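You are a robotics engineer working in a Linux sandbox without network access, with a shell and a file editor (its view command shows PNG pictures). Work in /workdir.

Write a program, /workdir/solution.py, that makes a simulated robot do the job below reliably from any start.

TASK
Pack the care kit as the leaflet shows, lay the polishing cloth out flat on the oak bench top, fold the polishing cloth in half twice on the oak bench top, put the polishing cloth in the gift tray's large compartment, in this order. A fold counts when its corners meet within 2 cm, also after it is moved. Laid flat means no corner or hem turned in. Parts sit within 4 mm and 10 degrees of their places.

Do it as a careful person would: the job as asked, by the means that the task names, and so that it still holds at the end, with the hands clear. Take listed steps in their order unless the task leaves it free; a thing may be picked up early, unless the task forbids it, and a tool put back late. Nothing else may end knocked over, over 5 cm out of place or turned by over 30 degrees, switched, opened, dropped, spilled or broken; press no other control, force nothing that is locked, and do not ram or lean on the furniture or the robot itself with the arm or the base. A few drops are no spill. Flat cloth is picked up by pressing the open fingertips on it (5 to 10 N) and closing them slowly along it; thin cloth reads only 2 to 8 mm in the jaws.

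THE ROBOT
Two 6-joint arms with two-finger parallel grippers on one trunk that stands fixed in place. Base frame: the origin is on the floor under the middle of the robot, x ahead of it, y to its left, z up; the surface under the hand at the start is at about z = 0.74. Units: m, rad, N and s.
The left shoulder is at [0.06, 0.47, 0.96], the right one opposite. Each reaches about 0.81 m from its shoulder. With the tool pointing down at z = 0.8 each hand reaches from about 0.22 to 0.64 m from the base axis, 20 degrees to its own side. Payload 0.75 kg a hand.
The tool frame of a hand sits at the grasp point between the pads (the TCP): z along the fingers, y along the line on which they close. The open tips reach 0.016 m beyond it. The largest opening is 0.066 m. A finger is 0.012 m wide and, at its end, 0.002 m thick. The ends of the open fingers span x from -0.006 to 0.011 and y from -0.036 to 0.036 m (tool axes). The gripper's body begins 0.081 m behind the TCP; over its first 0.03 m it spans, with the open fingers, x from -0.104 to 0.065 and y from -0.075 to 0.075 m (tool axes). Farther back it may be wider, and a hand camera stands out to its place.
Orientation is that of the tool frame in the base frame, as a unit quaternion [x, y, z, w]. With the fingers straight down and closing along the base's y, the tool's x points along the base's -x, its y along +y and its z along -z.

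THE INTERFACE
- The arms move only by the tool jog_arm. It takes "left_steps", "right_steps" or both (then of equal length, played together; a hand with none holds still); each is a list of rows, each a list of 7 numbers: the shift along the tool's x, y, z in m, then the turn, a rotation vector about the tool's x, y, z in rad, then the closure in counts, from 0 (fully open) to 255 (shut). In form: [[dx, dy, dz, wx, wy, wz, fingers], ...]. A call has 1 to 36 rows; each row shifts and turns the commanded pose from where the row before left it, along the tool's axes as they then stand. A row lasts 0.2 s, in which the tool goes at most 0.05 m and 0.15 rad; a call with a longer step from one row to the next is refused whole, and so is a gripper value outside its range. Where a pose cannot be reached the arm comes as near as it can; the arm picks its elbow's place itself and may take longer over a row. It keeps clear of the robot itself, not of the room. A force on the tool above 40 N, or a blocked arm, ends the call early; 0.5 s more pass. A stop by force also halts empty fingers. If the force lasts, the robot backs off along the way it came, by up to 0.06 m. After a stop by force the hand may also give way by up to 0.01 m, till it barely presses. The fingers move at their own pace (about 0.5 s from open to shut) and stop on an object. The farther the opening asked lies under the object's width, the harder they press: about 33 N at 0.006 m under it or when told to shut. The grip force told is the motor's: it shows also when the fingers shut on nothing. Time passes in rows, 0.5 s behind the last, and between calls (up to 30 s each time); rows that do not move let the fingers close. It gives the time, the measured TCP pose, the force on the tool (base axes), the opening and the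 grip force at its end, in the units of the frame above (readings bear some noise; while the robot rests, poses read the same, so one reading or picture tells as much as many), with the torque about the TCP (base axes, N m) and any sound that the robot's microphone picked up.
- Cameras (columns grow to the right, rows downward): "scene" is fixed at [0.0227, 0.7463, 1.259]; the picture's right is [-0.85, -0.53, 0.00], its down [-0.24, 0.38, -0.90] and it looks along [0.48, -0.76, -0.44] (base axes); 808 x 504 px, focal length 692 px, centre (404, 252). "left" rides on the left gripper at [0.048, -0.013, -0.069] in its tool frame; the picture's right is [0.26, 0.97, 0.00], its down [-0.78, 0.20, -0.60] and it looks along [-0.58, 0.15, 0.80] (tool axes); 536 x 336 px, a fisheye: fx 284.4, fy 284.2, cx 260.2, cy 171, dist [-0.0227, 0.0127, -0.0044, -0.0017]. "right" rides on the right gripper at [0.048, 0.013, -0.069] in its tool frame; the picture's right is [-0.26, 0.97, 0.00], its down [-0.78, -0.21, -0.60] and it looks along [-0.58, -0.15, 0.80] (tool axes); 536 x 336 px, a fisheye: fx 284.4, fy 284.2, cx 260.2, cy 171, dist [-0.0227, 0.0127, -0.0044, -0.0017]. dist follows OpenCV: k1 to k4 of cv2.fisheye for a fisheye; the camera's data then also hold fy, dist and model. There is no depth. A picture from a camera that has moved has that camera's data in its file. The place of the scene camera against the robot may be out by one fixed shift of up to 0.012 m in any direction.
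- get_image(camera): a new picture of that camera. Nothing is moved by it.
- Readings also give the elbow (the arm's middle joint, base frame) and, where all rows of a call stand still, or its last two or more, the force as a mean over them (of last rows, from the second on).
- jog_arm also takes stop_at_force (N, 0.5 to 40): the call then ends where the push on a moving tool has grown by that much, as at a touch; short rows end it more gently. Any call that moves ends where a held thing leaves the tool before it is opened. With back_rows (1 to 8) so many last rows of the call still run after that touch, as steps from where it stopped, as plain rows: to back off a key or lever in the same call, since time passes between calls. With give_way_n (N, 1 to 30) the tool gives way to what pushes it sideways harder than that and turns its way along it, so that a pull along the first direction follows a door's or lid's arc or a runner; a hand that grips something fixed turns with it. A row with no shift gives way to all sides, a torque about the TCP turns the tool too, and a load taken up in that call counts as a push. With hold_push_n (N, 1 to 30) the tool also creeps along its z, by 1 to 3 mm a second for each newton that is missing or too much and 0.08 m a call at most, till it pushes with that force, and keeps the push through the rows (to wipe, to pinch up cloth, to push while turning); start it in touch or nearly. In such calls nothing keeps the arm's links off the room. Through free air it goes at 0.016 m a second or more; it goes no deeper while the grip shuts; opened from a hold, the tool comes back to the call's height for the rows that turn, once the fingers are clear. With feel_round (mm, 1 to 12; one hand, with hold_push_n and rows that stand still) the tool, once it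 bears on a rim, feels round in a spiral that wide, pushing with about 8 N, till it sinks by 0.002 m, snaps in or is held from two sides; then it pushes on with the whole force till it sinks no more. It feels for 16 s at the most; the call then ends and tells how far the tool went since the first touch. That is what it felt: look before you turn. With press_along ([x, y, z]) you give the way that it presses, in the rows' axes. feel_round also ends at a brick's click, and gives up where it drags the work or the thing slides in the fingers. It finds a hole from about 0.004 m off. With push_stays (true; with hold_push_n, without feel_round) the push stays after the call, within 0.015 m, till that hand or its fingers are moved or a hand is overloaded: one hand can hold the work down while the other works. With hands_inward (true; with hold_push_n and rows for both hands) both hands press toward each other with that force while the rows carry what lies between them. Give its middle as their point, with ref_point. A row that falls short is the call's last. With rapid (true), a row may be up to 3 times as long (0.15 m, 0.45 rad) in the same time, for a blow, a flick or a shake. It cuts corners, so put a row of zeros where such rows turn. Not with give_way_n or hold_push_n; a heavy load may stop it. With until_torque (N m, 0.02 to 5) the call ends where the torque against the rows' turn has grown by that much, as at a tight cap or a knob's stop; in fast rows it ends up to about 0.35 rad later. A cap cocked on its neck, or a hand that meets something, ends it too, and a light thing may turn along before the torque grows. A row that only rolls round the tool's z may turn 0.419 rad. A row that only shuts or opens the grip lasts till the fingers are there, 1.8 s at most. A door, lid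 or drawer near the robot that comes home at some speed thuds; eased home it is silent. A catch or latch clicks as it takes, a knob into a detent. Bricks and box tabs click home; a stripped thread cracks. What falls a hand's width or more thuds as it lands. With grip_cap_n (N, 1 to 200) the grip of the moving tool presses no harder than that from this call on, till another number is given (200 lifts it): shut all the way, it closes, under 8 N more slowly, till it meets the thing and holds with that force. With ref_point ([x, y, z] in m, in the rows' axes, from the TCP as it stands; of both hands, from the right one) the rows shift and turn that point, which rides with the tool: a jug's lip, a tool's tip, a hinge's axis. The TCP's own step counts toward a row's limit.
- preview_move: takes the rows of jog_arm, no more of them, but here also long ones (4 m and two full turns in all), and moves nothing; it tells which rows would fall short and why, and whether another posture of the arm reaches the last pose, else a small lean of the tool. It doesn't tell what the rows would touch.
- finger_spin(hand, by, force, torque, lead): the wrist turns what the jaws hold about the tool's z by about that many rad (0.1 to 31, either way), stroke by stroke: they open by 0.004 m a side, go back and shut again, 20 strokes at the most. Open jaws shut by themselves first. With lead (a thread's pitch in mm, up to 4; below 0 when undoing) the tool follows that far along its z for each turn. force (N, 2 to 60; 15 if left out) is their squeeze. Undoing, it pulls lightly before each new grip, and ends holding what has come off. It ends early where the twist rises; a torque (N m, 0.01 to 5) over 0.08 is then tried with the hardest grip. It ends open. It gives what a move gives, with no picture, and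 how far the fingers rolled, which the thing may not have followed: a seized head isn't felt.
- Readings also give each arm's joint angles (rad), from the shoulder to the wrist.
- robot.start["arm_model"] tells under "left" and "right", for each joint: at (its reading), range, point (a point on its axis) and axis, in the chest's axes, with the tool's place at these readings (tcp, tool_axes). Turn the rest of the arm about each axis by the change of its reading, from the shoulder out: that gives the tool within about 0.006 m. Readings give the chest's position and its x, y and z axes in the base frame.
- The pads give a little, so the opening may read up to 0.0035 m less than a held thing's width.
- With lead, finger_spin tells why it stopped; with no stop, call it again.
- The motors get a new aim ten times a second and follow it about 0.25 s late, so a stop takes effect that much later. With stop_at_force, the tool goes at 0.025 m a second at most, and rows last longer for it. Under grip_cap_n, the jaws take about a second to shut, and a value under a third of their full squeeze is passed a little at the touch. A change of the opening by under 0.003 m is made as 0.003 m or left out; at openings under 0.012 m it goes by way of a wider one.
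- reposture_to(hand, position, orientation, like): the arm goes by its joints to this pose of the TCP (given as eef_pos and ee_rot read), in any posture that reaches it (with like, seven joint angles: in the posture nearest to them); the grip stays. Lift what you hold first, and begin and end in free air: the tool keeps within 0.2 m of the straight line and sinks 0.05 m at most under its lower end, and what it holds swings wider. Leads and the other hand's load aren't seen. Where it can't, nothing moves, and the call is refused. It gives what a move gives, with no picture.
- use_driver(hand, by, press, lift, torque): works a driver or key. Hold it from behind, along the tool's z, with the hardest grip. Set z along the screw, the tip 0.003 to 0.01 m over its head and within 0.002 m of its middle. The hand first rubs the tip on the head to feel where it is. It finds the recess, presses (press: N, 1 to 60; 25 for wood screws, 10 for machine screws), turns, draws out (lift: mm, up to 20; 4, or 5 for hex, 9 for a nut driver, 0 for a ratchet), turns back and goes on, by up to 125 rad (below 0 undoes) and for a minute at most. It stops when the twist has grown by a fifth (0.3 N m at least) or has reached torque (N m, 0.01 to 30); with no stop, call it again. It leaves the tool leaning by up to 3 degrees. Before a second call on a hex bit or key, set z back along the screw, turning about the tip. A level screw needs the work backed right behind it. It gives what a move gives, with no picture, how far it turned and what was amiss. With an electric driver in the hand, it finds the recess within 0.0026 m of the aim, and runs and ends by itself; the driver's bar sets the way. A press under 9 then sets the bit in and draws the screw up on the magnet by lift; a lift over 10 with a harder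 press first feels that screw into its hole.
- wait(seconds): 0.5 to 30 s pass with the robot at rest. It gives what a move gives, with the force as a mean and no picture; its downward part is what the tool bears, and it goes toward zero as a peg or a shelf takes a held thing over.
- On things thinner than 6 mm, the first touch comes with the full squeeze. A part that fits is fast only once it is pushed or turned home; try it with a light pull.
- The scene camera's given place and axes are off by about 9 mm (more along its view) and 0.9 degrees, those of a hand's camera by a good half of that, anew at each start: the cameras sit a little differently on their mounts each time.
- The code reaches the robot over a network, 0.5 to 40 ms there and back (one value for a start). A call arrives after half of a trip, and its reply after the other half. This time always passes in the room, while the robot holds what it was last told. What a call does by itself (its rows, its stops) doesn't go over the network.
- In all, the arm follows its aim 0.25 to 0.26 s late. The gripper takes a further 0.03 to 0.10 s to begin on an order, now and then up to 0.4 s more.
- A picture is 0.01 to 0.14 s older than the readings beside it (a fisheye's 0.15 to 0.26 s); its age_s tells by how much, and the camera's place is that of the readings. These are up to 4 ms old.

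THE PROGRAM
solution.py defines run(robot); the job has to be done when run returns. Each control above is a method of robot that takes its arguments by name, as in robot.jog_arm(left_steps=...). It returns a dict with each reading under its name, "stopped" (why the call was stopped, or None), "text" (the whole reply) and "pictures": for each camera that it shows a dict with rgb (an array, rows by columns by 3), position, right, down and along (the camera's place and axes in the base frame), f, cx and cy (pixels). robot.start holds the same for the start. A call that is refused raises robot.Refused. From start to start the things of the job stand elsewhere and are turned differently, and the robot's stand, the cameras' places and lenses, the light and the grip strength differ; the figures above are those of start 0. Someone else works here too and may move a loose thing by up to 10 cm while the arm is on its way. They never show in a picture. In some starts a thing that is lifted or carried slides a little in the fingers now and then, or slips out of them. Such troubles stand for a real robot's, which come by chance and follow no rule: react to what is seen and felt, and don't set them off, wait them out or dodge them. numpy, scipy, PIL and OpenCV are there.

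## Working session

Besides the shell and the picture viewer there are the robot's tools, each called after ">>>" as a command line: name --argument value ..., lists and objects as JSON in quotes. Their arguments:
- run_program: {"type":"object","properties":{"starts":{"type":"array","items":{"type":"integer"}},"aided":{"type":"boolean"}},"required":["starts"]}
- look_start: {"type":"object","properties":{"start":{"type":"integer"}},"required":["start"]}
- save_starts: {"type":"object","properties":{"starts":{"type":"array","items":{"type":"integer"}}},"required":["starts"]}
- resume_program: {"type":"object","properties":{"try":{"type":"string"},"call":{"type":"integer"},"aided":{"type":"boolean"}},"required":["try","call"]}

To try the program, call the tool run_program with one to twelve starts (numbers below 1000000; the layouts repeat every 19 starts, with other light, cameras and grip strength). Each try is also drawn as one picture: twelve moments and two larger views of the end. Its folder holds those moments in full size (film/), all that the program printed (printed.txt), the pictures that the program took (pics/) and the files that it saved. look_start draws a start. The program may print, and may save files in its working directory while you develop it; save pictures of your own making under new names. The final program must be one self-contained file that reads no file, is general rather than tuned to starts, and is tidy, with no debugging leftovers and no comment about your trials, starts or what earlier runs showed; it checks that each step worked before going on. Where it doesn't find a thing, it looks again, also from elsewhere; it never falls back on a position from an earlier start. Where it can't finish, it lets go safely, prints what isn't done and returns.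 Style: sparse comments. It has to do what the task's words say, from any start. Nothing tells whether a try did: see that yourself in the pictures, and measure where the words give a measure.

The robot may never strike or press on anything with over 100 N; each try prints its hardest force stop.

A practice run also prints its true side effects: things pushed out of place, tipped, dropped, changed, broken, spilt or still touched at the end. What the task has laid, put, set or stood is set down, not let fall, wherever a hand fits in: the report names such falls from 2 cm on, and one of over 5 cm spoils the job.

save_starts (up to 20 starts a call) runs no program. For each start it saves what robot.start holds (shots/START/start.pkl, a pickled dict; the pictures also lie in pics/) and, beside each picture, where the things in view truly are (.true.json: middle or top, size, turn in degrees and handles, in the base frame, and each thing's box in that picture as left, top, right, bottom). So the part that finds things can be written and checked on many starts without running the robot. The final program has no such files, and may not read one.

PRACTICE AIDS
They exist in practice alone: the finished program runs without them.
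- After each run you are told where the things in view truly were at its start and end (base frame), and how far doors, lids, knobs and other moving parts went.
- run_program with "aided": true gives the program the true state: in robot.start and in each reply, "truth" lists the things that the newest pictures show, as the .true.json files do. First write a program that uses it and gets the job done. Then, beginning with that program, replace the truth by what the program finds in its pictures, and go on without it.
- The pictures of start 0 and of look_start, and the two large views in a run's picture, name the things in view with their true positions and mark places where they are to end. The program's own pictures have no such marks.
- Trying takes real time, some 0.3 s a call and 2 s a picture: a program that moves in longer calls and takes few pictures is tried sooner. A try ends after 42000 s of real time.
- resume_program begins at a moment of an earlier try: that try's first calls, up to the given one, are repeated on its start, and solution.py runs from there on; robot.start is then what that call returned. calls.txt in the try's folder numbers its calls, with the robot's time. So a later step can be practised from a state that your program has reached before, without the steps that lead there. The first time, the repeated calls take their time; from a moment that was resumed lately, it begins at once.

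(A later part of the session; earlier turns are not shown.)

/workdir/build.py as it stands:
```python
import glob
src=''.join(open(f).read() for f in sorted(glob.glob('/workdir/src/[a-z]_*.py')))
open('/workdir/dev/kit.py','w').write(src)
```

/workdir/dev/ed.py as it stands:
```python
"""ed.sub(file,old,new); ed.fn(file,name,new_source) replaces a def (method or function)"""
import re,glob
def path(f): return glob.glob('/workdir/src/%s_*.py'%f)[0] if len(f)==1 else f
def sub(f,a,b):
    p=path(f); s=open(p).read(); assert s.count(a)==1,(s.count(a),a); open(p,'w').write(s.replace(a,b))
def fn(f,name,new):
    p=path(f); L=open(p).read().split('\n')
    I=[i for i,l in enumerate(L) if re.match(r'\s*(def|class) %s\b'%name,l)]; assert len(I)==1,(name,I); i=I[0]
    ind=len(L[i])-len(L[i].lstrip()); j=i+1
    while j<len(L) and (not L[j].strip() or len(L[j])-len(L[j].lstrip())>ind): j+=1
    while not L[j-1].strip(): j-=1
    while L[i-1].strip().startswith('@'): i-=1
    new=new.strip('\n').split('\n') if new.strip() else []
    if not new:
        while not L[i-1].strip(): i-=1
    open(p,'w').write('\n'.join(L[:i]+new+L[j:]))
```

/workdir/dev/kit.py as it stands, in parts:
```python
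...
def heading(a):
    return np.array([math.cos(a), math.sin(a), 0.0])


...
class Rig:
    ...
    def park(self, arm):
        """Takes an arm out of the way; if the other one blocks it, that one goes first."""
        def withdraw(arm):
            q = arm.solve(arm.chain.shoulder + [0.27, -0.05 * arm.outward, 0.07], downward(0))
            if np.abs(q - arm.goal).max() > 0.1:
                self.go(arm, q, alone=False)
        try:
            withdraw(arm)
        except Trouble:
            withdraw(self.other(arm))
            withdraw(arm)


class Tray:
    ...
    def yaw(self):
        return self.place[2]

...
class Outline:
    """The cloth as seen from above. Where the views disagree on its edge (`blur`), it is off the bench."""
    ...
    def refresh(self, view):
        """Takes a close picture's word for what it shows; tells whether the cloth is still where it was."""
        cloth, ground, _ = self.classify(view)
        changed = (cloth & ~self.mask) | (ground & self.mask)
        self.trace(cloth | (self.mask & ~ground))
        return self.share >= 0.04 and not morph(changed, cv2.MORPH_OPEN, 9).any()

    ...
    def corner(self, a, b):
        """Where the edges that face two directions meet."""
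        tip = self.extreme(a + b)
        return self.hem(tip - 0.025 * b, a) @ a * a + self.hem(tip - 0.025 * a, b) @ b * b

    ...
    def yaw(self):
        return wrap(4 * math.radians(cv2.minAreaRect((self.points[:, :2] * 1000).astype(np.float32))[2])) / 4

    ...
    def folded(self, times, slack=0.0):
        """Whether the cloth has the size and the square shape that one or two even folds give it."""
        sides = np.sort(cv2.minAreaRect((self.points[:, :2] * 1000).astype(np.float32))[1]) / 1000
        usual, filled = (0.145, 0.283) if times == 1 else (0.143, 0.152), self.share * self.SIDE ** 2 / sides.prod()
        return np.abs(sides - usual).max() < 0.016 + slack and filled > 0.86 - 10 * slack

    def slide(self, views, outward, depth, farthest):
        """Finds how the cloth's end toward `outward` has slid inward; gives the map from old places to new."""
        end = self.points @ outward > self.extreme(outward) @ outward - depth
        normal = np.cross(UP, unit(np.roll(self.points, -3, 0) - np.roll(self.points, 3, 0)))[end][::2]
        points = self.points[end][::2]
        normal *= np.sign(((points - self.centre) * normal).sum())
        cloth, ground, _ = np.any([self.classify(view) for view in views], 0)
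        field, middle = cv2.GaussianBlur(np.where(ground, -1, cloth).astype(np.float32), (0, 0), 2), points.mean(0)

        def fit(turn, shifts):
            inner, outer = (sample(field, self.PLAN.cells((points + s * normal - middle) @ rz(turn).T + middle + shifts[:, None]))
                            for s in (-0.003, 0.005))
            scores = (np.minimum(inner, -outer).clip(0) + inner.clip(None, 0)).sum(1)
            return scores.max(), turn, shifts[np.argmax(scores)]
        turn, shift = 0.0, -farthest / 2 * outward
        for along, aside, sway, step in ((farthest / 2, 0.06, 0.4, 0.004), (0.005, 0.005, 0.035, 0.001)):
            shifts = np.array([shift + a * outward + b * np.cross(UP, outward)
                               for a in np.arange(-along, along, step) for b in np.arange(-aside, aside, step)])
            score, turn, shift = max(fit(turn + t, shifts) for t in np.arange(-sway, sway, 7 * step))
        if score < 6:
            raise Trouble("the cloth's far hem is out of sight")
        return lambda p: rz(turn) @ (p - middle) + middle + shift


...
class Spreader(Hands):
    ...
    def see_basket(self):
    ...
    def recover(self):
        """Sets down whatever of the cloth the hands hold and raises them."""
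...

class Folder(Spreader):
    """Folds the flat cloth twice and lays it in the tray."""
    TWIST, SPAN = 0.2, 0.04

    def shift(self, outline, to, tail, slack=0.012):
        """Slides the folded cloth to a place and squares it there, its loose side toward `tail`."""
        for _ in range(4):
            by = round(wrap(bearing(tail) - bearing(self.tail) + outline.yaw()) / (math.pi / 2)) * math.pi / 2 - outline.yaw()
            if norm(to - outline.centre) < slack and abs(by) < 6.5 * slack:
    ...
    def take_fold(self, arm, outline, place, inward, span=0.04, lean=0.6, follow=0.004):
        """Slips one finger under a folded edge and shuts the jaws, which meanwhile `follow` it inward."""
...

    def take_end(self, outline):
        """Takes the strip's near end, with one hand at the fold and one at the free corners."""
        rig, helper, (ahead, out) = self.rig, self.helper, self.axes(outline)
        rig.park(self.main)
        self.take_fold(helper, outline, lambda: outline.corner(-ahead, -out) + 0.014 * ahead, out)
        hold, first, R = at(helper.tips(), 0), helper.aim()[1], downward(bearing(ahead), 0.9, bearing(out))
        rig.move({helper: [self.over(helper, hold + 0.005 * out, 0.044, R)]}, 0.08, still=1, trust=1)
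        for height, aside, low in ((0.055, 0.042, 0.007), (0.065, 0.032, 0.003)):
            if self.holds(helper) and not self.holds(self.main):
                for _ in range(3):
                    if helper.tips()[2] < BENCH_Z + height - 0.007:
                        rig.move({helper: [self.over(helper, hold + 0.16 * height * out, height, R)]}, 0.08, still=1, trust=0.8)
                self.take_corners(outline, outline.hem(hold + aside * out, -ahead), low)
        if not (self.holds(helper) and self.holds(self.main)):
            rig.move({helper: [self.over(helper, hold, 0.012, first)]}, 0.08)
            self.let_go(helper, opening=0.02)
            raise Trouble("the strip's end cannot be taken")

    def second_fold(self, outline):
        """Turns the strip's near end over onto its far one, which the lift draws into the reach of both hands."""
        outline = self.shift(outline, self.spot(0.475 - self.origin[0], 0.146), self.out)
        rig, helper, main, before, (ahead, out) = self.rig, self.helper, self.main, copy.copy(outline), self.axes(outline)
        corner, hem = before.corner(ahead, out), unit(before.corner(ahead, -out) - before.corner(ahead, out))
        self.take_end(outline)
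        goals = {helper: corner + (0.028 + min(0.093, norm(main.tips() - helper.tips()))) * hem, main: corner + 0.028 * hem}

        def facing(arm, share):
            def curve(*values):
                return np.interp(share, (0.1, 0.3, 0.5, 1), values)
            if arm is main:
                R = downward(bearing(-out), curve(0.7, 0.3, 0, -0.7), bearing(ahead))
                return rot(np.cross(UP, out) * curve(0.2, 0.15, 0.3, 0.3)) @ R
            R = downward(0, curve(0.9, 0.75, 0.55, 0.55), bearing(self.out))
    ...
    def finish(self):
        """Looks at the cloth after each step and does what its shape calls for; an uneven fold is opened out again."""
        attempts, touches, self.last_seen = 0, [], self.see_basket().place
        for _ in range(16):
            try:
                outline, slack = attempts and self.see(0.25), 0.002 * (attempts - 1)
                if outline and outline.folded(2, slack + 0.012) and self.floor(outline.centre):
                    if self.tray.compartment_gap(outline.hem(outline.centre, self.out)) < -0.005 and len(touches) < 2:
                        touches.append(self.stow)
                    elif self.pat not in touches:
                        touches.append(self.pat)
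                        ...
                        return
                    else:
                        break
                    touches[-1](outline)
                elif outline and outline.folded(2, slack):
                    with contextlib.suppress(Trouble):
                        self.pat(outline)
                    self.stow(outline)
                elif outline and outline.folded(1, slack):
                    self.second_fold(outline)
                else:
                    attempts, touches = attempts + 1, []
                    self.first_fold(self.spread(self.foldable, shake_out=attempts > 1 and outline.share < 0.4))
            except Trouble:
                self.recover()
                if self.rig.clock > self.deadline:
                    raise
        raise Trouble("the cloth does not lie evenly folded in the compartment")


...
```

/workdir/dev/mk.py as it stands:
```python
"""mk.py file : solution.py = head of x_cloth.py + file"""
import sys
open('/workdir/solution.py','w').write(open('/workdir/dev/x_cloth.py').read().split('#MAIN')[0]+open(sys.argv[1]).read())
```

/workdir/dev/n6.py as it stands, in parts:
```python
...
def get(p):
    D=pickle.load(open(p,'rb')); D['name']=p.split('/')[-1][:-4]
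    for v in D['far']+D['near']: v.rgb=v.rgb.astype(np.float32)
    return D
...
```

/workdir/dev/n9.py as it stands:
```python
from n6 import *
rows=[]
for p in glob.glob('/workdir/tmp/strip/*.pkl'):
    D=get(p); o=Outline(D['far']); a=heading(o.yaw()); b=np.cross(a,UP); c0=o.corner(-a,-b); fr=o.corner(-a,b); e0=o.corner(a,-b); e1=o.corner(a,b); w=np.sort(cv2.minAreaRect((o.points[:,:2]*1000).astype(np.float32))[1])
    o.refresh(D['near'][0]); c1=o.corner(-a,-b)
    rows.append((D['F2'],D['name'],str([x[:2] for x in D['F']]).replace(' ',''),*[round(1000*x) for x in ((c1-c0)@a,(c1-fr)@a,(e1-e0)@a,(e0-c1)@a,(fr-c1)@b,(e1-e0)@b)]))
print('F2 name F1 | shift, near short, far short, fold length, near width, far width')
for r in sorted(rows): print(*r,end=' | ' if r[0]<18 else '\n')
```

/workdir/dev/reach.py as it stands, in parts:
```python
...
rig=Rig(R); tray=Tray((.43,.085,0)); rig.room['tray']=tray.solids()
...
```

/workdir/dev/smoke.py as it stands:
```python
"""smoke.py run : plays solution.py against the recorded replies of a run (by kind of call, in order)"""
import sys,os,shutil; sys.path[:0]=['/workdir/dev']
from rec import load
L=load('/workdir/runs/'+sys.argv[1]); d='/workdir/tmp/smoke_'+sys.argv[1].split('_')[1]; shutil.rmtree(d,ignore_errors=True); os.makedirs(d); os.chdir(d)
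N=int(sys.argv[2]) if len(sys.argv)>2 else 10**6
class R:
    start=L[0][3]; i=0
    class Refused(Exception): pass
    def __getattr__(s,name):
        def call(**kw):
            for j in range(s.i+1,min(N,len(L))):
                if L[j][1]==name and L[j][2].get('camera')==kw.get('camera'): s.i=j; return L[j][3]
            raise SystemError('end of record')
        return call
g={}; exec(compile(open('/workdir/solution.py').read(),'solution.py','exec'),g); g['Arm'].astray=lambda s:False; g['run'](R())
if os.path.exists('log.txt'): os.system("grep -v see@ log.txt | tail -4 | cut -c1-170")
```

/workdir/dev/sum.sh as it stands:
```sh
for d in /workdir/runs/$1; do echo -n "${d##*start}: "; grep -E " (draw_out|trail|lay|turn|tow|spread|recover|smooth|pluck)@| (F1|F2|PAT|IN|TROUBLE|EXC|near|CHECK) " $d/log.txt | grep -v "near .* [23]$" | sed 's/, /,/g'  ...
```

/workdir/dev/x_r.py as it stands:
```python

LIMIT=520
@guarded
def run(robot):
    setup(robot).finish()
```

```bash
cd /workdir/dev; grep -n "class Trouble" -A12 ../src/*.py | head -30; cat x_cloth.py | head -90
```

```text
../src/c_arm.py:3:class Trouble(Exception):
../src/c_arm.py-4-    """A step cannot go on as planned."""
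../src/c_arm.py-5-
../src/c_arm.py-6-
../src/c_arm.py-7-def shell(low, high, step=0.014):
../src/c_arm.py-8-    """Points on the edges of a box and on its face toward the fingertips."""
../src/c_arm.py-9-    axes = [np.linspace(a, b, math.ceil((b - a) / step) + 1) for a, b in zip(low, high)]
../src/c_arm.py-10-    points = np.array(list(itertools.product(*axes)))
../src/c_arm.py-11-    outer = np.isclose(points, low) | np.isclose(points, high)
../src/c_arm.py-12-    return points[(outer.sum(1) >= 2) | np.isclose(points[:, 2], high[2])]
../src/c_arm.py-13-
../src/c_arm.py-14-
../src/c_arm.py-15-HAND_BODY = np.vstack([shell((-0.022, -0.075, -0.108), (0.024, 0.075, -0.081)),
import sys; sys.path[:0]=['/workdir/dev']
from tracer import *
import glob
trace(Folder,'see see_basket draw_out take_middle trail lay turn tow open_out spread recover take_hem take_midline first_fold take_end second_fold take_fold stow smooth pluck pat shift take_corners move_basket finish',saving=('see',))
_see=Folder.see
def see(s,*a,**k):
    if G.rec.clock>LIMIT and G.rec.tag in ('spread','open_out'): raise SystemError('time')
    o=_see(s,*a,**k); t=G.ctx.pop('after',None)
    if t:
        (pairs if t=='F1' else f2)(t); z=np.sort(cv2.minAreaRect((o.points[:,:2]*1000).astype(np.float32))[1]); ok=o.folded(1 if t=='F1' else 2,.012*(t=='IN'))
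        if ok and CLOSE and (t!='IN' or G.ctx.get('patted')): close(s,o,t)
        log('size' if ok else 'CHECK',z.round().astype(int).tolist(),'%.2f'%o.share,'gap %d'%(1000*s.tray.compartment_gap(o.points)) if t=='IN' else '')
    return o
Folder.see=see; LIMIT=700; CLOSE=0
def close(s,o,t):
    a,b=s.axes(o); tag=G.rec.tag; G.rec.tag='close'+t
    for k in dict(F1=(1,-1),F2=(1,),IN=(-1,))[t]:
        w=unit(k*a+b); inspect(s.rig,s.main,at(o.extreme(w)-.012*w,.745),.15,[(bearing(-w)+x,.6) for x in (-.6,.6)])
    G.rec.tag=tag
for n,t in dict(first_fold='F1',second_fold='F2',stow='IN',pat='IN').items():
    def w(fn,t=t):
        def g(*a):
            fn(*a)
            if fn.__name__=='pat' and not a[0].floor(a[1].centre): a[0].rig.look(a[0].main); f2('PAT')
            else: G.ctx['after']=t; G.ctx['patted']=fn.__name__=='pat'
        return g
    setattr(Folder,n,w(getattr(Folder,n)))
def C(): return np.array(truth('polishing cloth')['own_corners'])+G.off
_pinch=Folder.pinch
def pinch(s,arm,*a):
    r=_pinch(s,arm,*a); s.rig.look(arm); c=C()-arm.tips(); log('pinch',arm.side,r,'%.1f'%(arm.width*1000),mm(min(c,key=norm))); return r
Folder.pinch=pinch
_grip=Rig.grip
def grip(s,arms,*a,**k):
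    if G.rec.tag in ('first_fold','second_fold'): s.look(s.right); log('release',*[mm(x.tips()-[0,0,.74]) for x in arms],cloth())
    _grip(s,arms,*a,**k)
Rig.grip=grip
_play=Rig.play
def play(s,rows,*a,**k):
    if G.rec.tag=='second_fold' and len(rows)==2 and len(rows[s.left])==2: s.look(s.right); log('release',*[mm(x.tips()-[0,0,.74]) for x in rows],cloth())
    _play(s,rows,*a,**k)
Rig.play=play
_tm=Folder.take_midline
def tm(s,o): _tm(s,o); s.rig.look(s.main); log('pinched')
Folder.take_midline=tm
def at_state(robot,run):
    d='%s_start%d'%(run,start_no()); t=robot.start['clock']
    N=[int(re.search(r'state(\d+)',p).group(1)) for p in glob.glob('/workdir/runs/%s/state*.pkl'%d)]
    call=min((abs(float(l.split()[1])-t),-int(l.split()[0])) for l in open('/workdir/runs/%s/calls.txt'%d) if l[0].isdigit())[1]*-1
    n=max(k for k in N if k<=call); return resume(robot,d,n,call if call>n else None)['f']
def pairs(t='F1'):
    c=C(); b=min(([c[0]-c[1],c[3]-c[2]],[c[0]-c[3],c[1]-c[2]]),key=lambda r:max(map(norm,r))); log(t,mm(b)); return max(map(norm,b))
def f2(t='F2'):
    c=C(); c=c[np.argsort(c[:,2])]; d=max(norm((a-b)[:2]) for a in c for b in c); log(t,mm(c[1:]-c[0]),mm(d),mm(max(norm(a-b) for a in c for b in c))); return d
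def setup(robot):
    rig=Rig(begin(robot)); tray,bench,basket=cached(rig)
    rig.room['parts']=[Solid(tray.pocket(n)+UP*h/2,np.eye(3),(0,0,h/2),rad) for n,rad,h in zip(Tray.POCKETS,(.01,.022,.015,.025,.01),(.064,.048,.076,.046,.064))]
    f=Folder(rig,tray,bench,basket,-1); G.ctx=dict(f=f,home=basket,quiet=('basket','walls')); f.last_seen=basket.place
    return f
def variant():
    n=int(open('/workdir/tmp/n').read()); open('/workdir/tmp/n','w').write(str(n+1)); return eval(open('/workdir/tmp/v').read())[n]
#MAIN
@guarded
def run(robot):
    setup(robot).finish()
```

```bash
cd /workdir/dev; sh sum.sh '150_start12[24]' | sed 's/\[\[[^}]*\]\]//g'; sh sum.sh '115_start1{07,17,09,12}' 2>/dev/null| sed 's/\[\[[^}]*\]\]//g'; for s in 107 117 109 112; do sh sum.sh "115_start$s" | sed 's/\[\[[^}]*\]\]//g'; done
```

```text
122: draw_out35 u35 w99 lay99 smooth98 w99 FLAT.99(377,t664) {404  F1 } u53 {447  F2  34 34} {447  CHECK [152,166] 0.27} trail34 u35 w85 lay85 w86 w86 w82 w89 w91 w88 w99 lay99 smooth99 w99 FLAT.99(658,t1234) {685  F1 } u51 {728  F2  38 40} {733  PAT  40 40} u28 {762  IN  37 37} {772  IN  39 39} recover28 recover28 recover28 
124: draw_out33 u34 w00 lay00 w99 smooth00 w00 FLAT.00(400,t686) {425  F1 } u52 {450  near right trunk -6} {451  near right trunk -6} {457  near right trunk -16} {458  near right trunk -16} {464  near right trunk -27} recover46 u52 w00 lay00 w00 FLAT.00(549,t997) {574  F1 } u50 {599  near right trunk -9} {600  near right trunk -9} {606  near right trunk -20} {607  near right trunk -20} {613  near right trunk -31} recover47 u50 {668  F2  165 166} {668  CHECK [169,172] 0.30} trail54 trail54 u55 u55 w98 lay98 smooth98 smooth98 w99 FLAT.99(803,t1493) {830  F1 } u51 {873  F2  17 17} {878  PAT  17 17} u26 {907  IN  16 16} {919  IN  16 16}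 recover26 recover26 recover26 
1{07,17,09,12}: 
107: {75  near left tray 1} draw_out35 u40 w00 lay00 w99 FLAT.99(394,t637) {419  F1 } {419  CHECK [149,289] 0.46} u50 w00 lay00 w99 FLAT.99(483,t818) {508  F1 } u50 {551  F2  17 18} u28 {580  IN  12 13} {590  IN  13 14} recover28 recover28 recover28 
117: draw_out34 u36 w98 lay98 w99 smooth00 u98 u97 FLAT.97(375,t630) {402  F1 } u54 {445  F2  72 74} {445  CHECK [151,168] 0.28} recover29 recover29 trail33 u34 w96 lay96 smooth96 !smooth recover96 !smooth recover96 trail33 trail27 trail43 u43 w97 lay97 smooth98 smooth98 w97 FLAT.97(685,t1230) {710  F1 } u49 {753  F2  23 25} u28 {782  IN  29 29} recover29 recover29 recover29 recover29 
109: draw_out37 u39 w93 lay93 w94 w94 smooth95 smooth95 smooth96 smooth99 w99 FLAT.99(469,t807) {494  F1 } u51 {537  F2  57 57} {537  CHECK [156,167] 0.28} u31 trail46 u45 w81 lay81 w81 w81 w80 w79 w81 w81 w95 lay95 smooth96 smooth96 smooth98 smooth97 w98 w97 smooth98 w95 lay95 smooth96 smooth96 smooth96 w97 w96 !spread recover96 recover96 recover96 recover96 
112: draw_out36 u39 w98 lay98 smooth98 w99 FLAT.99(376,t609) {403  F1 } u51 {446  F2  31 36} {446  CHECK [145,166] 0.26} u29 !lay recover30 !spread recover30 recover30 recover30 recover30 recover30 recover30 recover30 recover30 recover30 recover30 recover30 recover30 recover30 recover30 recover30 recover30 recover30 
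```

```bash
cd /workdir/dev; python3 n9.py | tr '|' '\n' | awk 'NR>1 && NF>=9 && $1<18 {L[$7]++; N[$8]++; F[$9]++} END{for(k in L) printf "L%s:%d ",k,L[k]; print ""; for(k in N) printf "N%s:%d ",k,N[k]; print ""; for(k in F) printf "F%s:%d ",k,F[k]; print ""}' | while read l; do echo $l | tr ' ' '\n' | sort | tr '\n' ' '; echo; done
```

```text
L267:1 L268:4 L269:9 L270:6 L271:17 L272:2 L273:14 L275:1 
N132:2 N133:4 N134:2 N135:5 N136:5 N137:10 N138:4 N139:9 N140:4 N141:7 N142:1 N143:1 
F130:2 F131:6 F132:6 F133:6 F134:1 F135:5 F136:2 F137:10 F139:9 F140:3 F141:3 F146:1 
```

```bash
cd /workdir/dev; python3 - <<'EOF'
from ed import *
sub('k','''    def slide(self, views''','''    def even(self, slack=0.0):
        """Whether the once folded cloth has all its edges at full length, which a turned-in corner would shorten."""
        ways = [heading(self.yaw() + k * math.pi / 2) for k in range(6)]
        corners = [self.corner(a, b) for a, b in zip(ways, ways[1:])]
        edges = sorted(abs((q - p) @ way) for p, q, way in zip(corners, corners[1:], ways))
        return edges[0] > 0.1285 - slack and edges[2] > 0.2665 - slack

    def slide(self, views''')
sub('m','''class Folder(Spreader):''','''class Uneven(Trouble):
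    """A fold has to be made anew."""


class Folder(Spreader):''')
sub('m','''    def take_end(self, outline):
        """Takes the strip's near end, with one hand at the fold and one at the free corners."""
''','''    def take_end(self, outline, slack):
        """Takes the strip's near end, with one hand at the fold and one at the free corners."""
        def fold_end():
            if not outline.even(slack):
                raise Uneven("the first fold is uneven")
            return outline.corner(-ahead, -out) + 0.014 * ahead
''')
sub('m','''self.take_fold(helper, outline, lambda: outline.corner(-ahead, -out) + 0.014 * ahead, out)''','''self.take_fold(helper, outline, fold_end, out)''')
sub('m','''    def second_fold(self, outline):''','''    def second_fold(self, outline, slack):''')
sub('m','''        self.take_end(outline)
''','''        self.take_end(outline, slack)
''')
sub('m','''        attempts, touches, self.last_seen = 0, [], self.see_basket().place''','''        attempts, touches, even, self.last_seen = 0, [], True, self.see_basket().place''')
sub('m','''                elif outline and outline.folded(1, slack):
                    self.second_fold(outline)
                else:
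                    attempts, touches = attempts + 1, []''','''                elif outline and outline.folded(1, slack) and even:
                    self.second_fold(outline, slack)
                else:
                    attempts, touches, even = attempts + 1, [], True''')
sub('m','''            except Trouble:
                self.recover()
                if self.rig.clock > self.deadline:''','''            except Trouble as trouble:
                even = not isinstance(trouble, Uneven)
                self.recover()
                if self.rig.clock > self.deadline:''')
EOF
python3 ../build.py; cat > n10.py <<'EOF'
from n6 import *
for p in sorted(glob.glob('/workdir/tmp/strip/*.pkl')):
    D=get(p); o=Outline(D['far']); o.refresh(D['near'][0])
    if not o.even(): print(D['name'],D['F2'])
EOF
python3 n10.py; python3 mk.py x_r.py; python3 smoke.py 116_start4 | tail -3
```

```text
114_10_0 45
114_4_0 120
115_109_0 57
115_117_0 72
117_18_0 30
117_1_0 28
150_122_0 34
150_124_0 99
150_124_1 99
 211  456   recover@211   w18.3/65.9 [[314,25,6],[324,27,11],[326,24,11],[323,22,8]] 0.26
 212  456  finish@0 RAISED SystemError('end of record')
 212  456  EXC SystemError('end of record') [('run', 66), ('finish', 2462), ('see', 8), ('see', 1944), ('views', 1933), ('go', 675), ('follow', 68), ('follow', 584), ('pl
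```

```bash
cd /workdir/dev; python3 ../build.py; python3 mk.py x_job.py
```

```text
(no output)
```

>>> run_program --starts '[130,131,132,133,134,135,136,137,138,139,140,141]' --aided true

```text
start 130: the program ran to its end; ended at 956 s after 540 calls; force stops 1, the hardest at 40 N; side effects: none; picture: runs/158_start130/film.png
truly, at the start (base frame, m): silver dip jar middle [0.446, 0.283, 0.772], turned -124.0 degrees; gem wash bottle middle [0.578, 0.292, 0.786], turned -110.0 degrees; rouge stick middle [0.343, 0.338, 0.75], turned 179.0 degrees; polish stick middle [0.526, 0.342, 0.75], turned 180.0 degrees; buffing block middle [0.306, 0.266, 0.771], turned 180.0 degrees; polishing cloth middle [0.532, -0.412, 0.759], its own corners [[0.576, -0.292, 0.781], [0.416, -0.378, 0.745], [0.478, -0.525, 0.745], [0.633, -0.43, 0.747]], 40% lying open; oak bench top top [0.645, 0.085, 0.74], turned -90.0 degrees; gift tray's large compartment top [0.395, 0.085, 0.745], turned -90.0 degrees; gift tray middle [0.43, 0.085, 0.753], turned -90.0 degrees; care goods board middle [0.444, 0.261, 0.744], turned -90.0 degrees; care kit leaflet middle [0.76, -0.011, 0.873], turned -91.0 degrees
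truly, at the end (base frame, m): silver dip jar middle [0.53, 0.119, 0.769], turned -146.0 degrees; gem wash bottle middle [0.529, 0.068, 0.783], turned -143.0 degrees; rouge stick middle [0.528, 0.164, 0.777], turned 32.0 degrees; polish stick middle [0.528, -0.016, 0.777], turned -60.0 degrees; buffing block middle [0.528, 0.024, 0.768], turned -91.0 degrees; polishing cloth middle [0.405, 0.062, 0.75], its own corners [[0.338, -0.002, 0.746], [0.337, -0.006, 0.75], [0.334, 0.006, 0.75], [0.345, 0.003, 0.748]], 27% lying open; oak bench top top [0.645, 0.085, 0.74], turned -90.0 degrees; gift tray's large compartment top [0.405, 0.077, 0.745], turned -91.0 degrees; small basket middle [0.527, -0.416, 0.77], turned -67.0 degrees; care goods board middle [0.444, 0.261, 0.744], turned -90.0 degrees

start 131: the program ran to its end; ended at 880 s after 489 calls; force stops 0; side effects: none; picture: runs/158_start131/film.png
truly, at the start (base frame, m): silver dip jar middle [0.481, 0.285, 0.772], turned -170.0 degrees; gem wash bottle middle [0.542, 0.253, 0.786], turned 158.0 degrees; rouge stick middle [0.394, 0.254, 0.78], turned 77.0 degrees; polish stick middle [0.351, 0.206, 0.77], turned -150.0 degrees; buffing block middle [0.337, 0.291, 0.771], turned -96.0 degrees; polishing cloth middle [0.512, -0.339, 0.759], its own corners [[0.617, -0.265, 0.781], [0.437, -0.245, 0.745], [0.404, -0.401, 0.745], [0.586, -0.412, 0.747]], 40% lying open; oak bench top top [0.645, 0.085, 0.74], turned -90.0 degrees; gift tray's large compartment top [0.396, 0.085, 0.745], turned -90.0 degrees; care goods board middle [0.44, 0.265, 0.744], turned -90.0 degrees; gift tray middle [0.43, 0.085, 0.753], turned -90.0 degrees
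truly, at the end (base frame, m): silver dip jar middle [0.519, 0.129, 0.769], turned 155.0 degrees; gem wash bottle middle [0.519, 0.077, 0.783], turned 131.0 degrees; rouge stick middle [0.519, 0.176, 0.777], turned 42.0 degrees; polish stick middle [0.521, -0.005, 0.777], turned -90.0 degrees; buffing block middle [0.52, 0.034, 0.768], turned 90.0 degrees; polishing cloth middle [0.391, 0.068, 0.749], its own corners [[0.316, 0.013, 0.746], [0.319, 0.001, 0.748], [0.338, -0.01, 0.746], [0.322, 0.016, 0.748]], 28% lying open; oak bench top top [0.645, 0.085, 0.74], turned -90.0 degrees; gift tray's large compartment top [0.396, 0.085, 0.745], turned -90.0 degrees; small basket middle [0.505, -0.342, 0.77], turned -102.0 degrees; care goods board middle [0.44, 0.265, 0.744], turned -90.0 degrees

start 132: the program ran to its end; ended at 863 s after 486 calls; force stops 0; side effects: none; picture: runs/158_start132/film.png
truly, at the start (base frame, m): silver dip jar middle [0.404, 0.25, 0.772], turned -83.0 degrees; gem wash bottle middle [0.462, 0.25, 0.786], turned 39.0 degrees; rouge stick middle [0.344, 0.35, 0.75], turned -1.0 degrees; polish stick middle [0.411, 0.314, 0.772], turned 106.0 degrees; buffing block middle [0.3, 0.213, 0.764], turned 91.0 degrees; polishing cloth middle [0.632, -0.434, 0.759], its own corners [[0.709, -0.332, 0.781], [0.531, -0.367, 0.745], [0.547, -0.526, 0.745], [0.724, -0.481, 0.747]], 41% lying open; oak bench top top [0.645, 0.085, 0.74], turned -90.0 degrees; gift tray's large compartment top [0.395, 0.085, 0.745], turned -90.0 degrees; gift tray middle [0.43, 0.085, 0.753], turned -90.0 degrees; care goods board middle [0.44, 0.265, 0.744], turned -90.0 degrees; small basket middle [0.628, -0.433, 0.77], turned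 -85.0 degrees
truly, at the end (base frame, m): silver dip jar middle [0.517, 0.13, 0.769], turned -118.0 degrees; gem wash bottle middle [0.516, 0.08, 0.783], turned -18.0 degrees; rouge stick middle [0.515, 0.177, 0.777], turned 139.0 degrees; polish stick middle [0.519, -0.002, 0.777], turned 144.0 degrees; buffing block middle [0.518, 0.035, 0.768], turned 90.0 degrees; polishing cloth middle [0.393, 0.078, 0.75], its own corners [[0.322, 0.014, 0.746], [0.327, 0.011, 0.755], [0.325, 0.016, 0.753], [0.33, 0.013, 0.746]], 26% lying open; oak bench top top [0.645, 0.085, 0.74], turned -90.0 degrees; gift tray's large compartment top [0.393, 0.086, 0.745], turned -90.0 degrees; care goods board middle [0.44, 0.265, 0.744], turned -90.0 degrees; small basket middle [0.623, -0.43, 0.77], turned -85.0 degrees

start 133: the program ran to its end; ended at 908 s after 505 calls; force stops 0; side effects: none; picture: runs/158_start133/film.png
truly, at the start (base frame, m): silver dip jar middle [0.445, 0.251, 0.772], turned 136.0 degrees; gem wash bottle middle [0.594, 0.18, 0.755], turned -173.0 degrees; rouge stick middle [0.316, 0.266, 0.78], turned 77.0 degrees; polish stick middle [0.387, 0.24, 0.78], turned 2.0 degrees; buffing block middle [0.367, 0.295, 0.771], turned 167.0 degrees; polishing cloth middle [0.572, -0.428, 0.759], its own corners [[0.676, -0.353, 0.781], [0.496, -0.334, 0.745], [0.464, -0.491, 0.745], [0.646, -0.5, 0.747]], 40% lying open; oak bench top top [0.645, 0.085, 0.74], turned -90.0 degrees; gift tray's large compartment top [0.396, 0.085, 0.745], turned -90.0 degrees; gift tray middle [0.43, 0.085, 0.753], turned -90.0 degrees; care goods board middle [0.44, 0.265, 0.744], turned -90.0 degrees; small basket middle [0.569, -0.426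, 0.77], turned -102.0 degrees
truly, at the end (base frame, m): silver dip jar middle [0.52, 0.128, 0.769], turned 111.0 degrees; gem wash bottle middle [0.519, 0.077, 0.783], turned 170.0 degrees; rouge stick middle [0.519, 0.175, 0.777], turned 69.0 degrees; polish stick middle [0.519, -0.004, 0.777], turned -72.0 degrees; buffing block middle [0.519, 0.034, 0.768], turned -90.0 degrees; polishing cloth middle [0.393, 0.071, 0.749], its own corners [[0.324, 0.002, 0.746], [0.324, 0.011, 0.753], [0.324, 0.008, 0.751], [0.333, 0.002, 0.748]], 26% lying open; oak bench top top [0.645, 0.085, 0.74], turned -90.0 degrees; gift tray's large compartment top [0.396, 0.085, 0.745], turned -90.0 degrees; care goods board middle [0.44, 0.265, 0.744], turned -90.0 degrees; small basket middle [0.566, -0.424, 0.77], turned -102.0 degrees

start 134: the program ran to its end; ended at 915 s after 508 calls; force stops 0; side effects: none; picture: runs/158_start134/film.png
truly, at the start (base frame, m): silver dip jar middle [0.44, 0.313, 0.769], turned 39.0 degrees; gem wash bottle middle [0.545, 0.292, 0.786], turned 25.0 degrees; rouge stick middle [0.502, 0.267, 0.78], turned -91.0 degrees; polish stick middle [0.381, 0.28, 0.78], turned 82.0 degrees; buffing block middle [0.295, 0.286, 0.771], turned -71.0 degrees; polishing cloth middle [0.577, -0.387, 0.759], its own corners [[0.698, -0.346, 0.781], [0.531, -0.275, 0.745], [0.455, -0.415, 0.745], [0.626, -0.478, 0.747]], 41% lying open; oak bench top top [0.645, 0.085, 0.74], turned -90.0 degrees; gift tray's large compartment top [0.396, 0.085, 0.745], turned -90.0 degrees; care goods board middle [0.435, 0.267, 0.744], turned -91.0 degrees; gift tray middle [0.43, 0.085, 0.753], turned -90.0 degrees; care kit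 leaflet middle [0.764, 0.177, 0.873], turned -80.0 degrees; small basket middle [0.574, -0.384, 0.77], turned -119.0 degrees
truly, at the end (base frame, m): silver dip jar middle [0.519, 0.127, 0.769], turned -89.0 degrees; gem wash bottle middle [0.519, 0.075, 0.783], turned -36.0 degrees; rouge stick middle [0.52, 0.173, 0.777], turned -106.0 degrees; polish stick middle [0.519, -0.007, 0.777], turned 0.0 degrees; buffing block middle [0.518, 0.034, 0.768], turned 89.0 degrees; polishing cloth middle [0.387, 0.078, 0.75], its own corners [[0.314, 0.019, 0.746], [0.311, 0.023, 0.756], [0.313, 0.022, 0.752], [0.319, 0.019, 0.748]], 26% lying open; oak bench top top [0.645, 0.085, 0.74], turned -90.0 degrees; gift tray's large compartment top [0.395, 0.084, 0.745], turned -90.0 degrees; care goods board middle [0.435, 0.267, 0.744], turned -91.0 degrees; small basket middle [0.574, -0.386, 0.77], turned -119.0 degrees; teal t-shirt middle [0.627, 0.63, 0.766], its own corners (two of the hem, then the upper outer ends) [[0.604, 0.685, 0.746], [0.651, 0.66, 0.742], [0.593, 0.621, 0.741], [0.773, 0.632, 0.747]], the middle of its top edge [0.665, 0.591, 0.742], 20% lying open

start 135: the program ran to its end; ended at 857 s after 487 calls; force stops 0; side effects: none; picture: runs/158_start135/film.png
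truly, at the start (base frame, m): silver dip jar middle [0.404, 0.24, 0.772], turned 163.0 degrees; gem wash bottle middle [0.562, 0.265, 0.786], turned -90.0 degrees; rouge stick middle [0.507, 0.265, 0.78], turned -90.0 degrees; polish stick middle [0.352, 0.351, 0.75], turned -180.0 degrees; buffing block middle [0.305, 0.242, 0.771], turned -4.0 degrees; polishing cloth middle [0.484, -0.341, 0.759], its own corners [[0.559, -0.238, 0.781], [0.382, -0.275, 0.745], [0.4, -0.434, 0.745], [0.576, -0.387, 0.747]], 41% lying open; oak bench top top [0.645, 0.085, 0.74], turned -90.0 degrees; gift tray's large compartment top [0.396, 0.085, 0.745], turned -90.0 degrees; gift tray middle [0.43, 0.085, 0.753], turned -90.0 degrees; care goods board middle [0.44, 0.265, 0.744], turned -90.0 degrees; small basket middle [0.48, -0.34, 0.77], turned -84.0 degrees
truly, at the end (base frame, m): silver dip jar middle [0.519, 0.13, 0.769], turned 153.0 degrees; gem wash bottle middle [0.519, 0.08, 0.783], turned -138.0 degrees; rouge stick middle [0.518, 0.176, 0.777], turned -128.0 degrees; polish stick middle [0.519, -0.004, 0.777], turned 63.0 degrees; buffing block middle [0.52, 0.036, 0.768], turned 91.0 degrees; polishing cloth middle [0.389, 0.079, 0.751], its own corners [[0.317, 0.02, 0.746], [0.315, 0.021, 0.754], [0.317, 0.029, 0.749], [0.322, 0.019, 0.748]], 25% lying open; oak bench top top [0.645, 0.085, 0.74], turned -90.0 degrees; gift tray's large compartment top [0.395, 0.086, 0.745], turned -90.0 degrees; small basket middle [0.479, -0.345, 0.77], turned -84.0 degrees; care goods board middle [0.44, 0.265, 0.744], turned -90.0 degrees; teal t-shirt middle [0.627, 0.63, 0.766], its own corners (two of the hem, then the upper outer ends) [[0.604, 0.685, 0.746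], [0.651, 0.66, 0.742], [0.593, 0.621, 0.741], [0.773, 0.632, 0.747]], the middle of its top edge [0.665, 0.591, 0.742], 20% lying open

start 136: the program ran to its end; ended at 813 s after 467 calls; force stops 0; side effects: none; picture: runs/158_start136/film.png
truly, at the start (base frame, m): silver dip jar middle [0.446, 0.293, 0.772], turned 47.0 degrees; gem wash bottle middle [0.625, 0.213, 0.778], turned 59.0 degrees; rouge stick middle [0.556, 0.27, 0.78], turned -42.0 degrees; polish stick middle [0.342, 0.206, 0.77], turned -174.0 degrees; buffing block middle [0.355, 0.333, 0.751], turned 110.0 degrees; polishing cloth middle [0.482, -0.459, 0.759], its own corners [[0.591, -0.393, 0.781], [0.413, -0.36, 0.745], [0.369, -0.514, 0.745], [0.55, -0.537, 0.747]], 40% lying open; oak bench top top [0.645, 0.085, 0.74], turned -90.0 degrees; gift tray's large compartment top [0.396, 0.085, 0.745], turned -90.0 degrees; care goods board middle [0.44, 0.265, 0.744], turned -90.0 degrees; gift tray middle [0.43, 0.085, 0.753], turned -90.0 degrees
truly, at the end (base frame, m): silver dip jar middle [0.518, 0.129, 0.769], turned 21.0 degrees; gem wash bottle middle [0.52, 0.08, 0.783], turned 26.0 degrees; rouge stick middle [0.518, 0.177, 0.777], turned -58.0 degrees; polish stick middle [0.517, -0.003, 0.777], turned -139.0 degrees; buffing block middle [0.518, 0.037, 0.768], turned -90.0 degrees; polishing cloth middle [0.388, 0.085, 0.75], its own corners [[0.316, 0.023, 0.746], [0.316, 0.025, 0.752], [0.32, 0.024, 0.75], [0.322, 0.022, 0.749]], 26% lying open; oak bench top top [0.645, 0.085, 0.74], turned -90.0 degrees; gift tray's large compartment top [0.394, 0.087, 0.745], turned -90.0 degrees; small basket middle [0.476, -0.454, 0.77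], turned -106.0 degrees; care goods board middle [0.44, 0.265, 0.744], turned -90.0 degrees; teal t-shirt middle [0.627, 0.63, 0.766], its own corners (two of the hem, then the upper outer ends) [[0.604, 0.685, 0.746], [0.651, 0.66, 0.742], [0.593, 0.621, 0.741], [0.773, 0.632, 0.747]], the middle of its top edge [0.665, 0.591, 0.742], 20% lying open

start 137: the program ran to its end; ended at 950 s after 559 calls; force stops 0; side effects: none; picture: runs/158_start137/film.png
truly, at the start (base frame, m): silver dip jar middle [0.443, 0.265, 0.772], turned -90.0 degrees; gem wash bottle middle [0.636, 0.238, 0.755], turned 85.0 degrees; rouge stick middle [0.386, 0.287, 0.78], turned -91.0 degrees; polish stick middle [0.538, 0.344, 0.75], turned -180.0 degrees; buffing block middle [0.326, 0.265, 0.771], turned -90.0 degrees; polishing cloth middle [0.524, -0.386, 0.759], its own corners [[0.632, -0.319, 0.781], [0.454, -0.287, 0.745], [0.411, -0.441, 0.745], [0.592, -0.463, 0.747]], 40% lying open; oak bench top top [0.645, 0.085, 0.74], turned -90.0 degrees; gift tray's large compartment top [0.395, 0.085, 0.745], turned -90.0 degrees; care goods board middle [0.44, 0.265, 0.744], turned -90.0 degrees; gift tray middle [0.43, 0.085, 0.753], turned -90.0 degrees
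truly, at the end (base frame, m): silver dip jar middle [0.517, 0.133, 0.769], turned -124.0 degrees; gem wash bottle middle [0.516, 0.08, 0.783], turned 65.0 degrees; rouge stick middle [0.515, 0.178, 0.777], turned -112.0 degrees; polish stick middle [0.518, -0.003, 0.777], turned -57.0 degrees; buffing block middle [0.516, 0.037, 0.768], turned 90.0 degrees; polishing cloth middle [0.384, 0.083, 0.75], its own corners [[0.31, 0.025, 0.746], [0.308, 0.027, 0.756], [0.31, 0.029, 0.75], [0.318, 0.024, 0.748]], 26% lying open; oak bench top top [0.645, 0.085, 0.74], turned -90.0 degrees; gift tray's large compartment top [0.393, 0.088, 0.745], turned -90.0 degrees; small basket middle [0.517, -0.384, 0.77], turned -106.0 degrees; care goods board middle [0.44, 0.265, 0.744], turned -90.0 degrees; teal t-shirt middle [0.627, 0.631, 0.766], its own corners (two of the hem, then the upper outer ends) [[0.604, 0.686, 0.746], [0.65, 0.66, 0.742], [0.593, 0.621, 0.741], [0.773, 0.632, 0.747]], the middle of its top edge [0.665, 0.591, 0.742], 20% lying open; gift tray middle [0.427, 0.088, 0.753], turned -90.0 degrees

start 138: the program ran to its end; ended at 917 s after 519 calls; force stops 0; side effects: none; picture: runs/158_start138/film.png
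truly, at the start (base frame, m): silver dip jar middle [0.326, 0.266, 0.772], turned 96.0 degrees; gem wash bottle middle [0.583, 0.298, 0.786], turned 19.0 degrees; rouge stick middle [0.394, 0.249, 0.78], turned 176.0 degrees; polish stick middle [0.406, 0.348, 0.75], turned 2.0 degrees; buffing block middle [0.524, 0.285, 0.771], turned 37.0 degrees; polishing cloth middle [0.583, -0.443, 0.759], its own corners [[0.709, -0.42, 0.781], [0.555, -0.325, 0.745], [0.458, -0.453, 0.745], [0.619, -0.54, 0.747]], 41% lying open; oak bench top top [0.645, 0.085, 0.74], turned -90.0 degrees; gift tray's large compartment top [0.396, 0.085, 0.745], turned -90.0 degrees; gift tray middle [0.43, 0.085, 0.753], turned -90.0 degrees; care goods board middle [0.453, 0.269, 0.744], turned -88.0 degrees
truly, at the end (base frame, m): silver dip jar middle [0.518, 0.128, 0.769], turned 91.0 degrees; gem wash bottle middle [0.519, 0.077, 0.783], turned -17.0 degrees; rouge stick middle [0.516, 0.176, 0.777], turned 163.0 degrees; polish stick middle [0.519, -0.005, 0.777], turned 171.0 degrees; buffing block middle [0.518, 0.034, 0.768], turned -89.0 degrees; polishing cloth middle [0.401, 0.076, 0.75], its own corners [[0.333, 0.011, 0.747], [0.344, 0.004, 0.753], [0.342, 0.003, 0.75], [0.341, 0.007, 0.747]], 25% lying open; oak bench top top [0.645, 0.085, 0.74], turned -90.0 degrees; gift tray's large compartment top [0.394, 0.086, 0.745], turned -90.0 degrees; care goods board middle [0.453, 0.269, 0.744], turned -88.0 degrees; small basket middle [0.575, -0.441, 0.77], turned -128.0 degrees; teal t-shirt middle [0.627, 0.63, 0.766], its own corners (two of the hem, then the upper outer ends) [[0.604, 0.685, 0.746], [0.651, 0.66, 0.742], [0.593, 0.621, 0.741], [0.773, 0.632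, 0.747]], the middle of its top edge [0.665, 0.591, 0.742], 20% lying open

start 139: the program ran to its end; ended at 952 s after 555 calls; force stops 0; side effects: none; picture: runs/158_start139/film.png
truly, at the start (base frame, m): silver dip jar middle [0.398, 0.268, 0.772], turned -91.0 degrees; gem wash bottle middle [0.582, 0.235, 0.757], turned -102.0 degrees; rouge stick middle [0.452, 0.318, 0.772], turned 114.0 degrees; polish stick middle [0.323, 0.208, 0.768], turned 129.0 degrees; buffing block middle [0.283, 0.32, 0.768], turned -52.0 degrees; polishing cloth middle [0.525, -0.379, 0.759], its own corners [[0.608, -0.282, 0.781], [0.429, -0.306, 0.745], [0.435, -0.466, 0.745], [0.614, -0.431, 0.747]], 40% lying open; oak bench top top [0.595, 0.085, 0.74], turned -90.0 degrees; gift tray's large compartment top [0.346, 0.085, 0.745], turned -90.0 degrees; gift tray middle [0.38, 0.085, 0.753], turned -90.0 degrees; care goods board middle [0.394, 0.268, 0.744], turned -91.0 degrees; small basket middle [0.522, -0.378, 0.77], turned -88.0 degrees
truly, at the end (base frame, m): silver dip jar middle [0.469, 0.132, 0.769], turned -106.0 degrees; gem wash bottle middle [0.47, 0.081, 0.783], turned 136.0 degrees; rouge stick middle [0.469, 0.179, 0.777], turned 80.0 degrees; polish stick middle [0.47, -0.001, 0.777], turned -15.0 degrees; buffing block middle [0.47, 0.038, 0.768], turned 91.0 degrees; polishing cloth middle [0.34, 0.078, 0.75], its own corners [[0.269, 0.016, 0.746], [0.272, 0.017, 0.755], [0.274, 0.014, 0.754], [0.273, 0.015, 0.749]], 26% lying open; oak bench top top [0.595, 0.085, 0.74], turned -90.0 degrees; gift tray's large compartment top [0.345, 0.087, 0.745], turned -89.0 degrees; care goods board middle [0.391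, 0.269, 0.744], turned -91.0 degrees; small basket middle [0.518, -0.377, 0.77], turned -88.0 degrees; teal t-shirt middle [0.577, 0.63, 0.766], its own corners (two of the hem, then the upper outer ends) [[0.554, 0.685, 0.746], [0.601, 0.66, 0.742], [0.543, 0.621, 0.741], [0.723, 0.632, 0.747]], the middle of its top edge [0.615, 0.591, 0.742], 20% lying open; gift tray middle [0.38, 0.088, 0.753], turned -89.0 degrees

start 140: the program ran to its end; ended at 835 s after 480 calls; force stops 0; side effects: none; picture: runs/158_start140/film.png
truly, at the start (base frame, m): silver dip jar middle [0.443, 0.265, 0.772], turned -90.0 degrees; gem wash bottle middle [0.558, 0.294, 0.786], turned 25.0 degrees; rouge stick middle [0.544, 0.214, 0.772], turned -174.0 degrees; polish stick middle [0.38, 0.206, 0.77], turned 6.0 degrees; buffing block middle [0.326, 0.265, 0.771], turned -90.0 degrees; polishing cloth middle [0.691, -0.315, 0.759], its own corners [[0.796, -0.241, 0.781], [0.616, -0.22, 0.745], [0.582, -0.377, 0.745], [0.764, -0.387, 0.747]], 40% lying open; oak bench top top [0.645, 0.085, 0.74], turned -90.0 degrees; gift tray's large compartment top [0.396, 0.085, 0.745], turned -90.0 degrees; gift tray middle [0.43, 0.085, 0.753], turned -90.0 degrees; care goods board middle [0.44, 0.265, 0.744], turned -90.0 degrees
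truly, at the end (base frame, m): silver dip jar middle [0.518, 0.129, 0.769], turned -120.0 degrees; gem wash bottle middle [0.517, 0.079, 0.783], turned 4.0 degrees; rouge stick middle [0.517, 0.177, 0.777], turned 164.0 degrees; polish stick middle [0.517, -0.002, 0.777], turned 56.0 degrees; buffing block middle [0.517, 0.037, 0.768], turned -90.0 degrees; polishing cloth middle [0.387, 0.07, 0.75], its own corners [[0.321, 0.0, 0.746], [0.318, 0.01, 0.753], [0.322, 0.002, 0.749], [0.328, 0.003, 0.748]], 27% lying open; oak bench top top [0.645, 0.085, 0.74], turned -90.0 degrees; gift tray's large compartment top [0.394, 0.087, 0.745], turned -90.0 degrees; care goods board middle [0.44, 0.265, 0.744], turned -90.0 degrees; teal t-shirt middle [0.627, 0.63, 0.766], its own corners (two of the hem, then the upper outer ends) [[0.604, 0.685, 0.746], [0.651, 0.66, 0.742], [0.593, 0.621, 0.741], [0.773, 0.632, 0.747]], the middle of its top edge [0.665, 0.591, 0.742], 20% lying open

start 141: the program ran to its end; ended at 1261 s after 670 calls; force stops 0; side effects: none; picture: runs/158_start141/film.png
truly, at the start (base frame, m): silver dip jar middle [0.456, 0.273, 0.772], turned -86.0 degrees; gem wash bottle middle [0.516, 0.283, 0.786], turned 179.0 degrees; rouge stick middle [0.637, 0.207, 0.75], turned -170.0 degrees; polish stick middle [0.403, 0.286, 0.78], turned 180.0 degrees; buffing block middle [0.294, 0.279, 0.769], turned -131.0 degrees; polishing cloth middle [0.633, -0.456, 0.759], its own corners [[0.699, -0.346, 0.781], [0.526, -0.401, 0.745], [0.559, -0.557, 0.745], [0.73, -0.493, 0.747]], 40% lying open; oak bench top top [0.645, 0.085, 0.74], turned -90.0 degrees; gift tray's large compartment top [0.395, 0.085, 0.745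], turned -90.0 degrees; care goods board middle [0.453, 0.272, 0.744], turned -86.0 degrees; gift tray middle [0.43, 0.085, 0.753], turned -90.0 degrees
truly, at the end (base frame, m): silver dip jar middle [0.519, 0.129, 0.769], turned -97.0 degrees; gem wash bottle middle [0.517, 0.077, 0.783], turned 148.0 degrees; rouge stick middle [0.638, 0.115, 0.75], turned -6.0 degrees; polish stick middle [0.517, -0.005, 0.777], turned 98.0 degrees; buffing block middle [0.518, 0.035, 0.768], turned 90.0 degrees; polishing cloth middle [0.389, 0.082, 0.75], its own corners [[0.321, 0.016, 0.746], [0.315, 0.027, 0.755], [0.321, 0.021, 0.748], [0.326, 0.018, 0.748]], 26% lying open; oak bench top top [0.645, 0.085, 0.74], turned -90.0 degrees; gift tray's large compartment top [0.395, 0.086, 0.745], turned -90.0 degrees; care goods board middle [0.453, 0.272, 0.744], turned -86.0 degrees; small basket middle [0.629, -0.453, 0.77], turned -78.0 degrees
Not done: packing the care kit (not in its pocket: rouge stick)
Not done: the last check of the care kit (not in its pocket: rouge stick)
```

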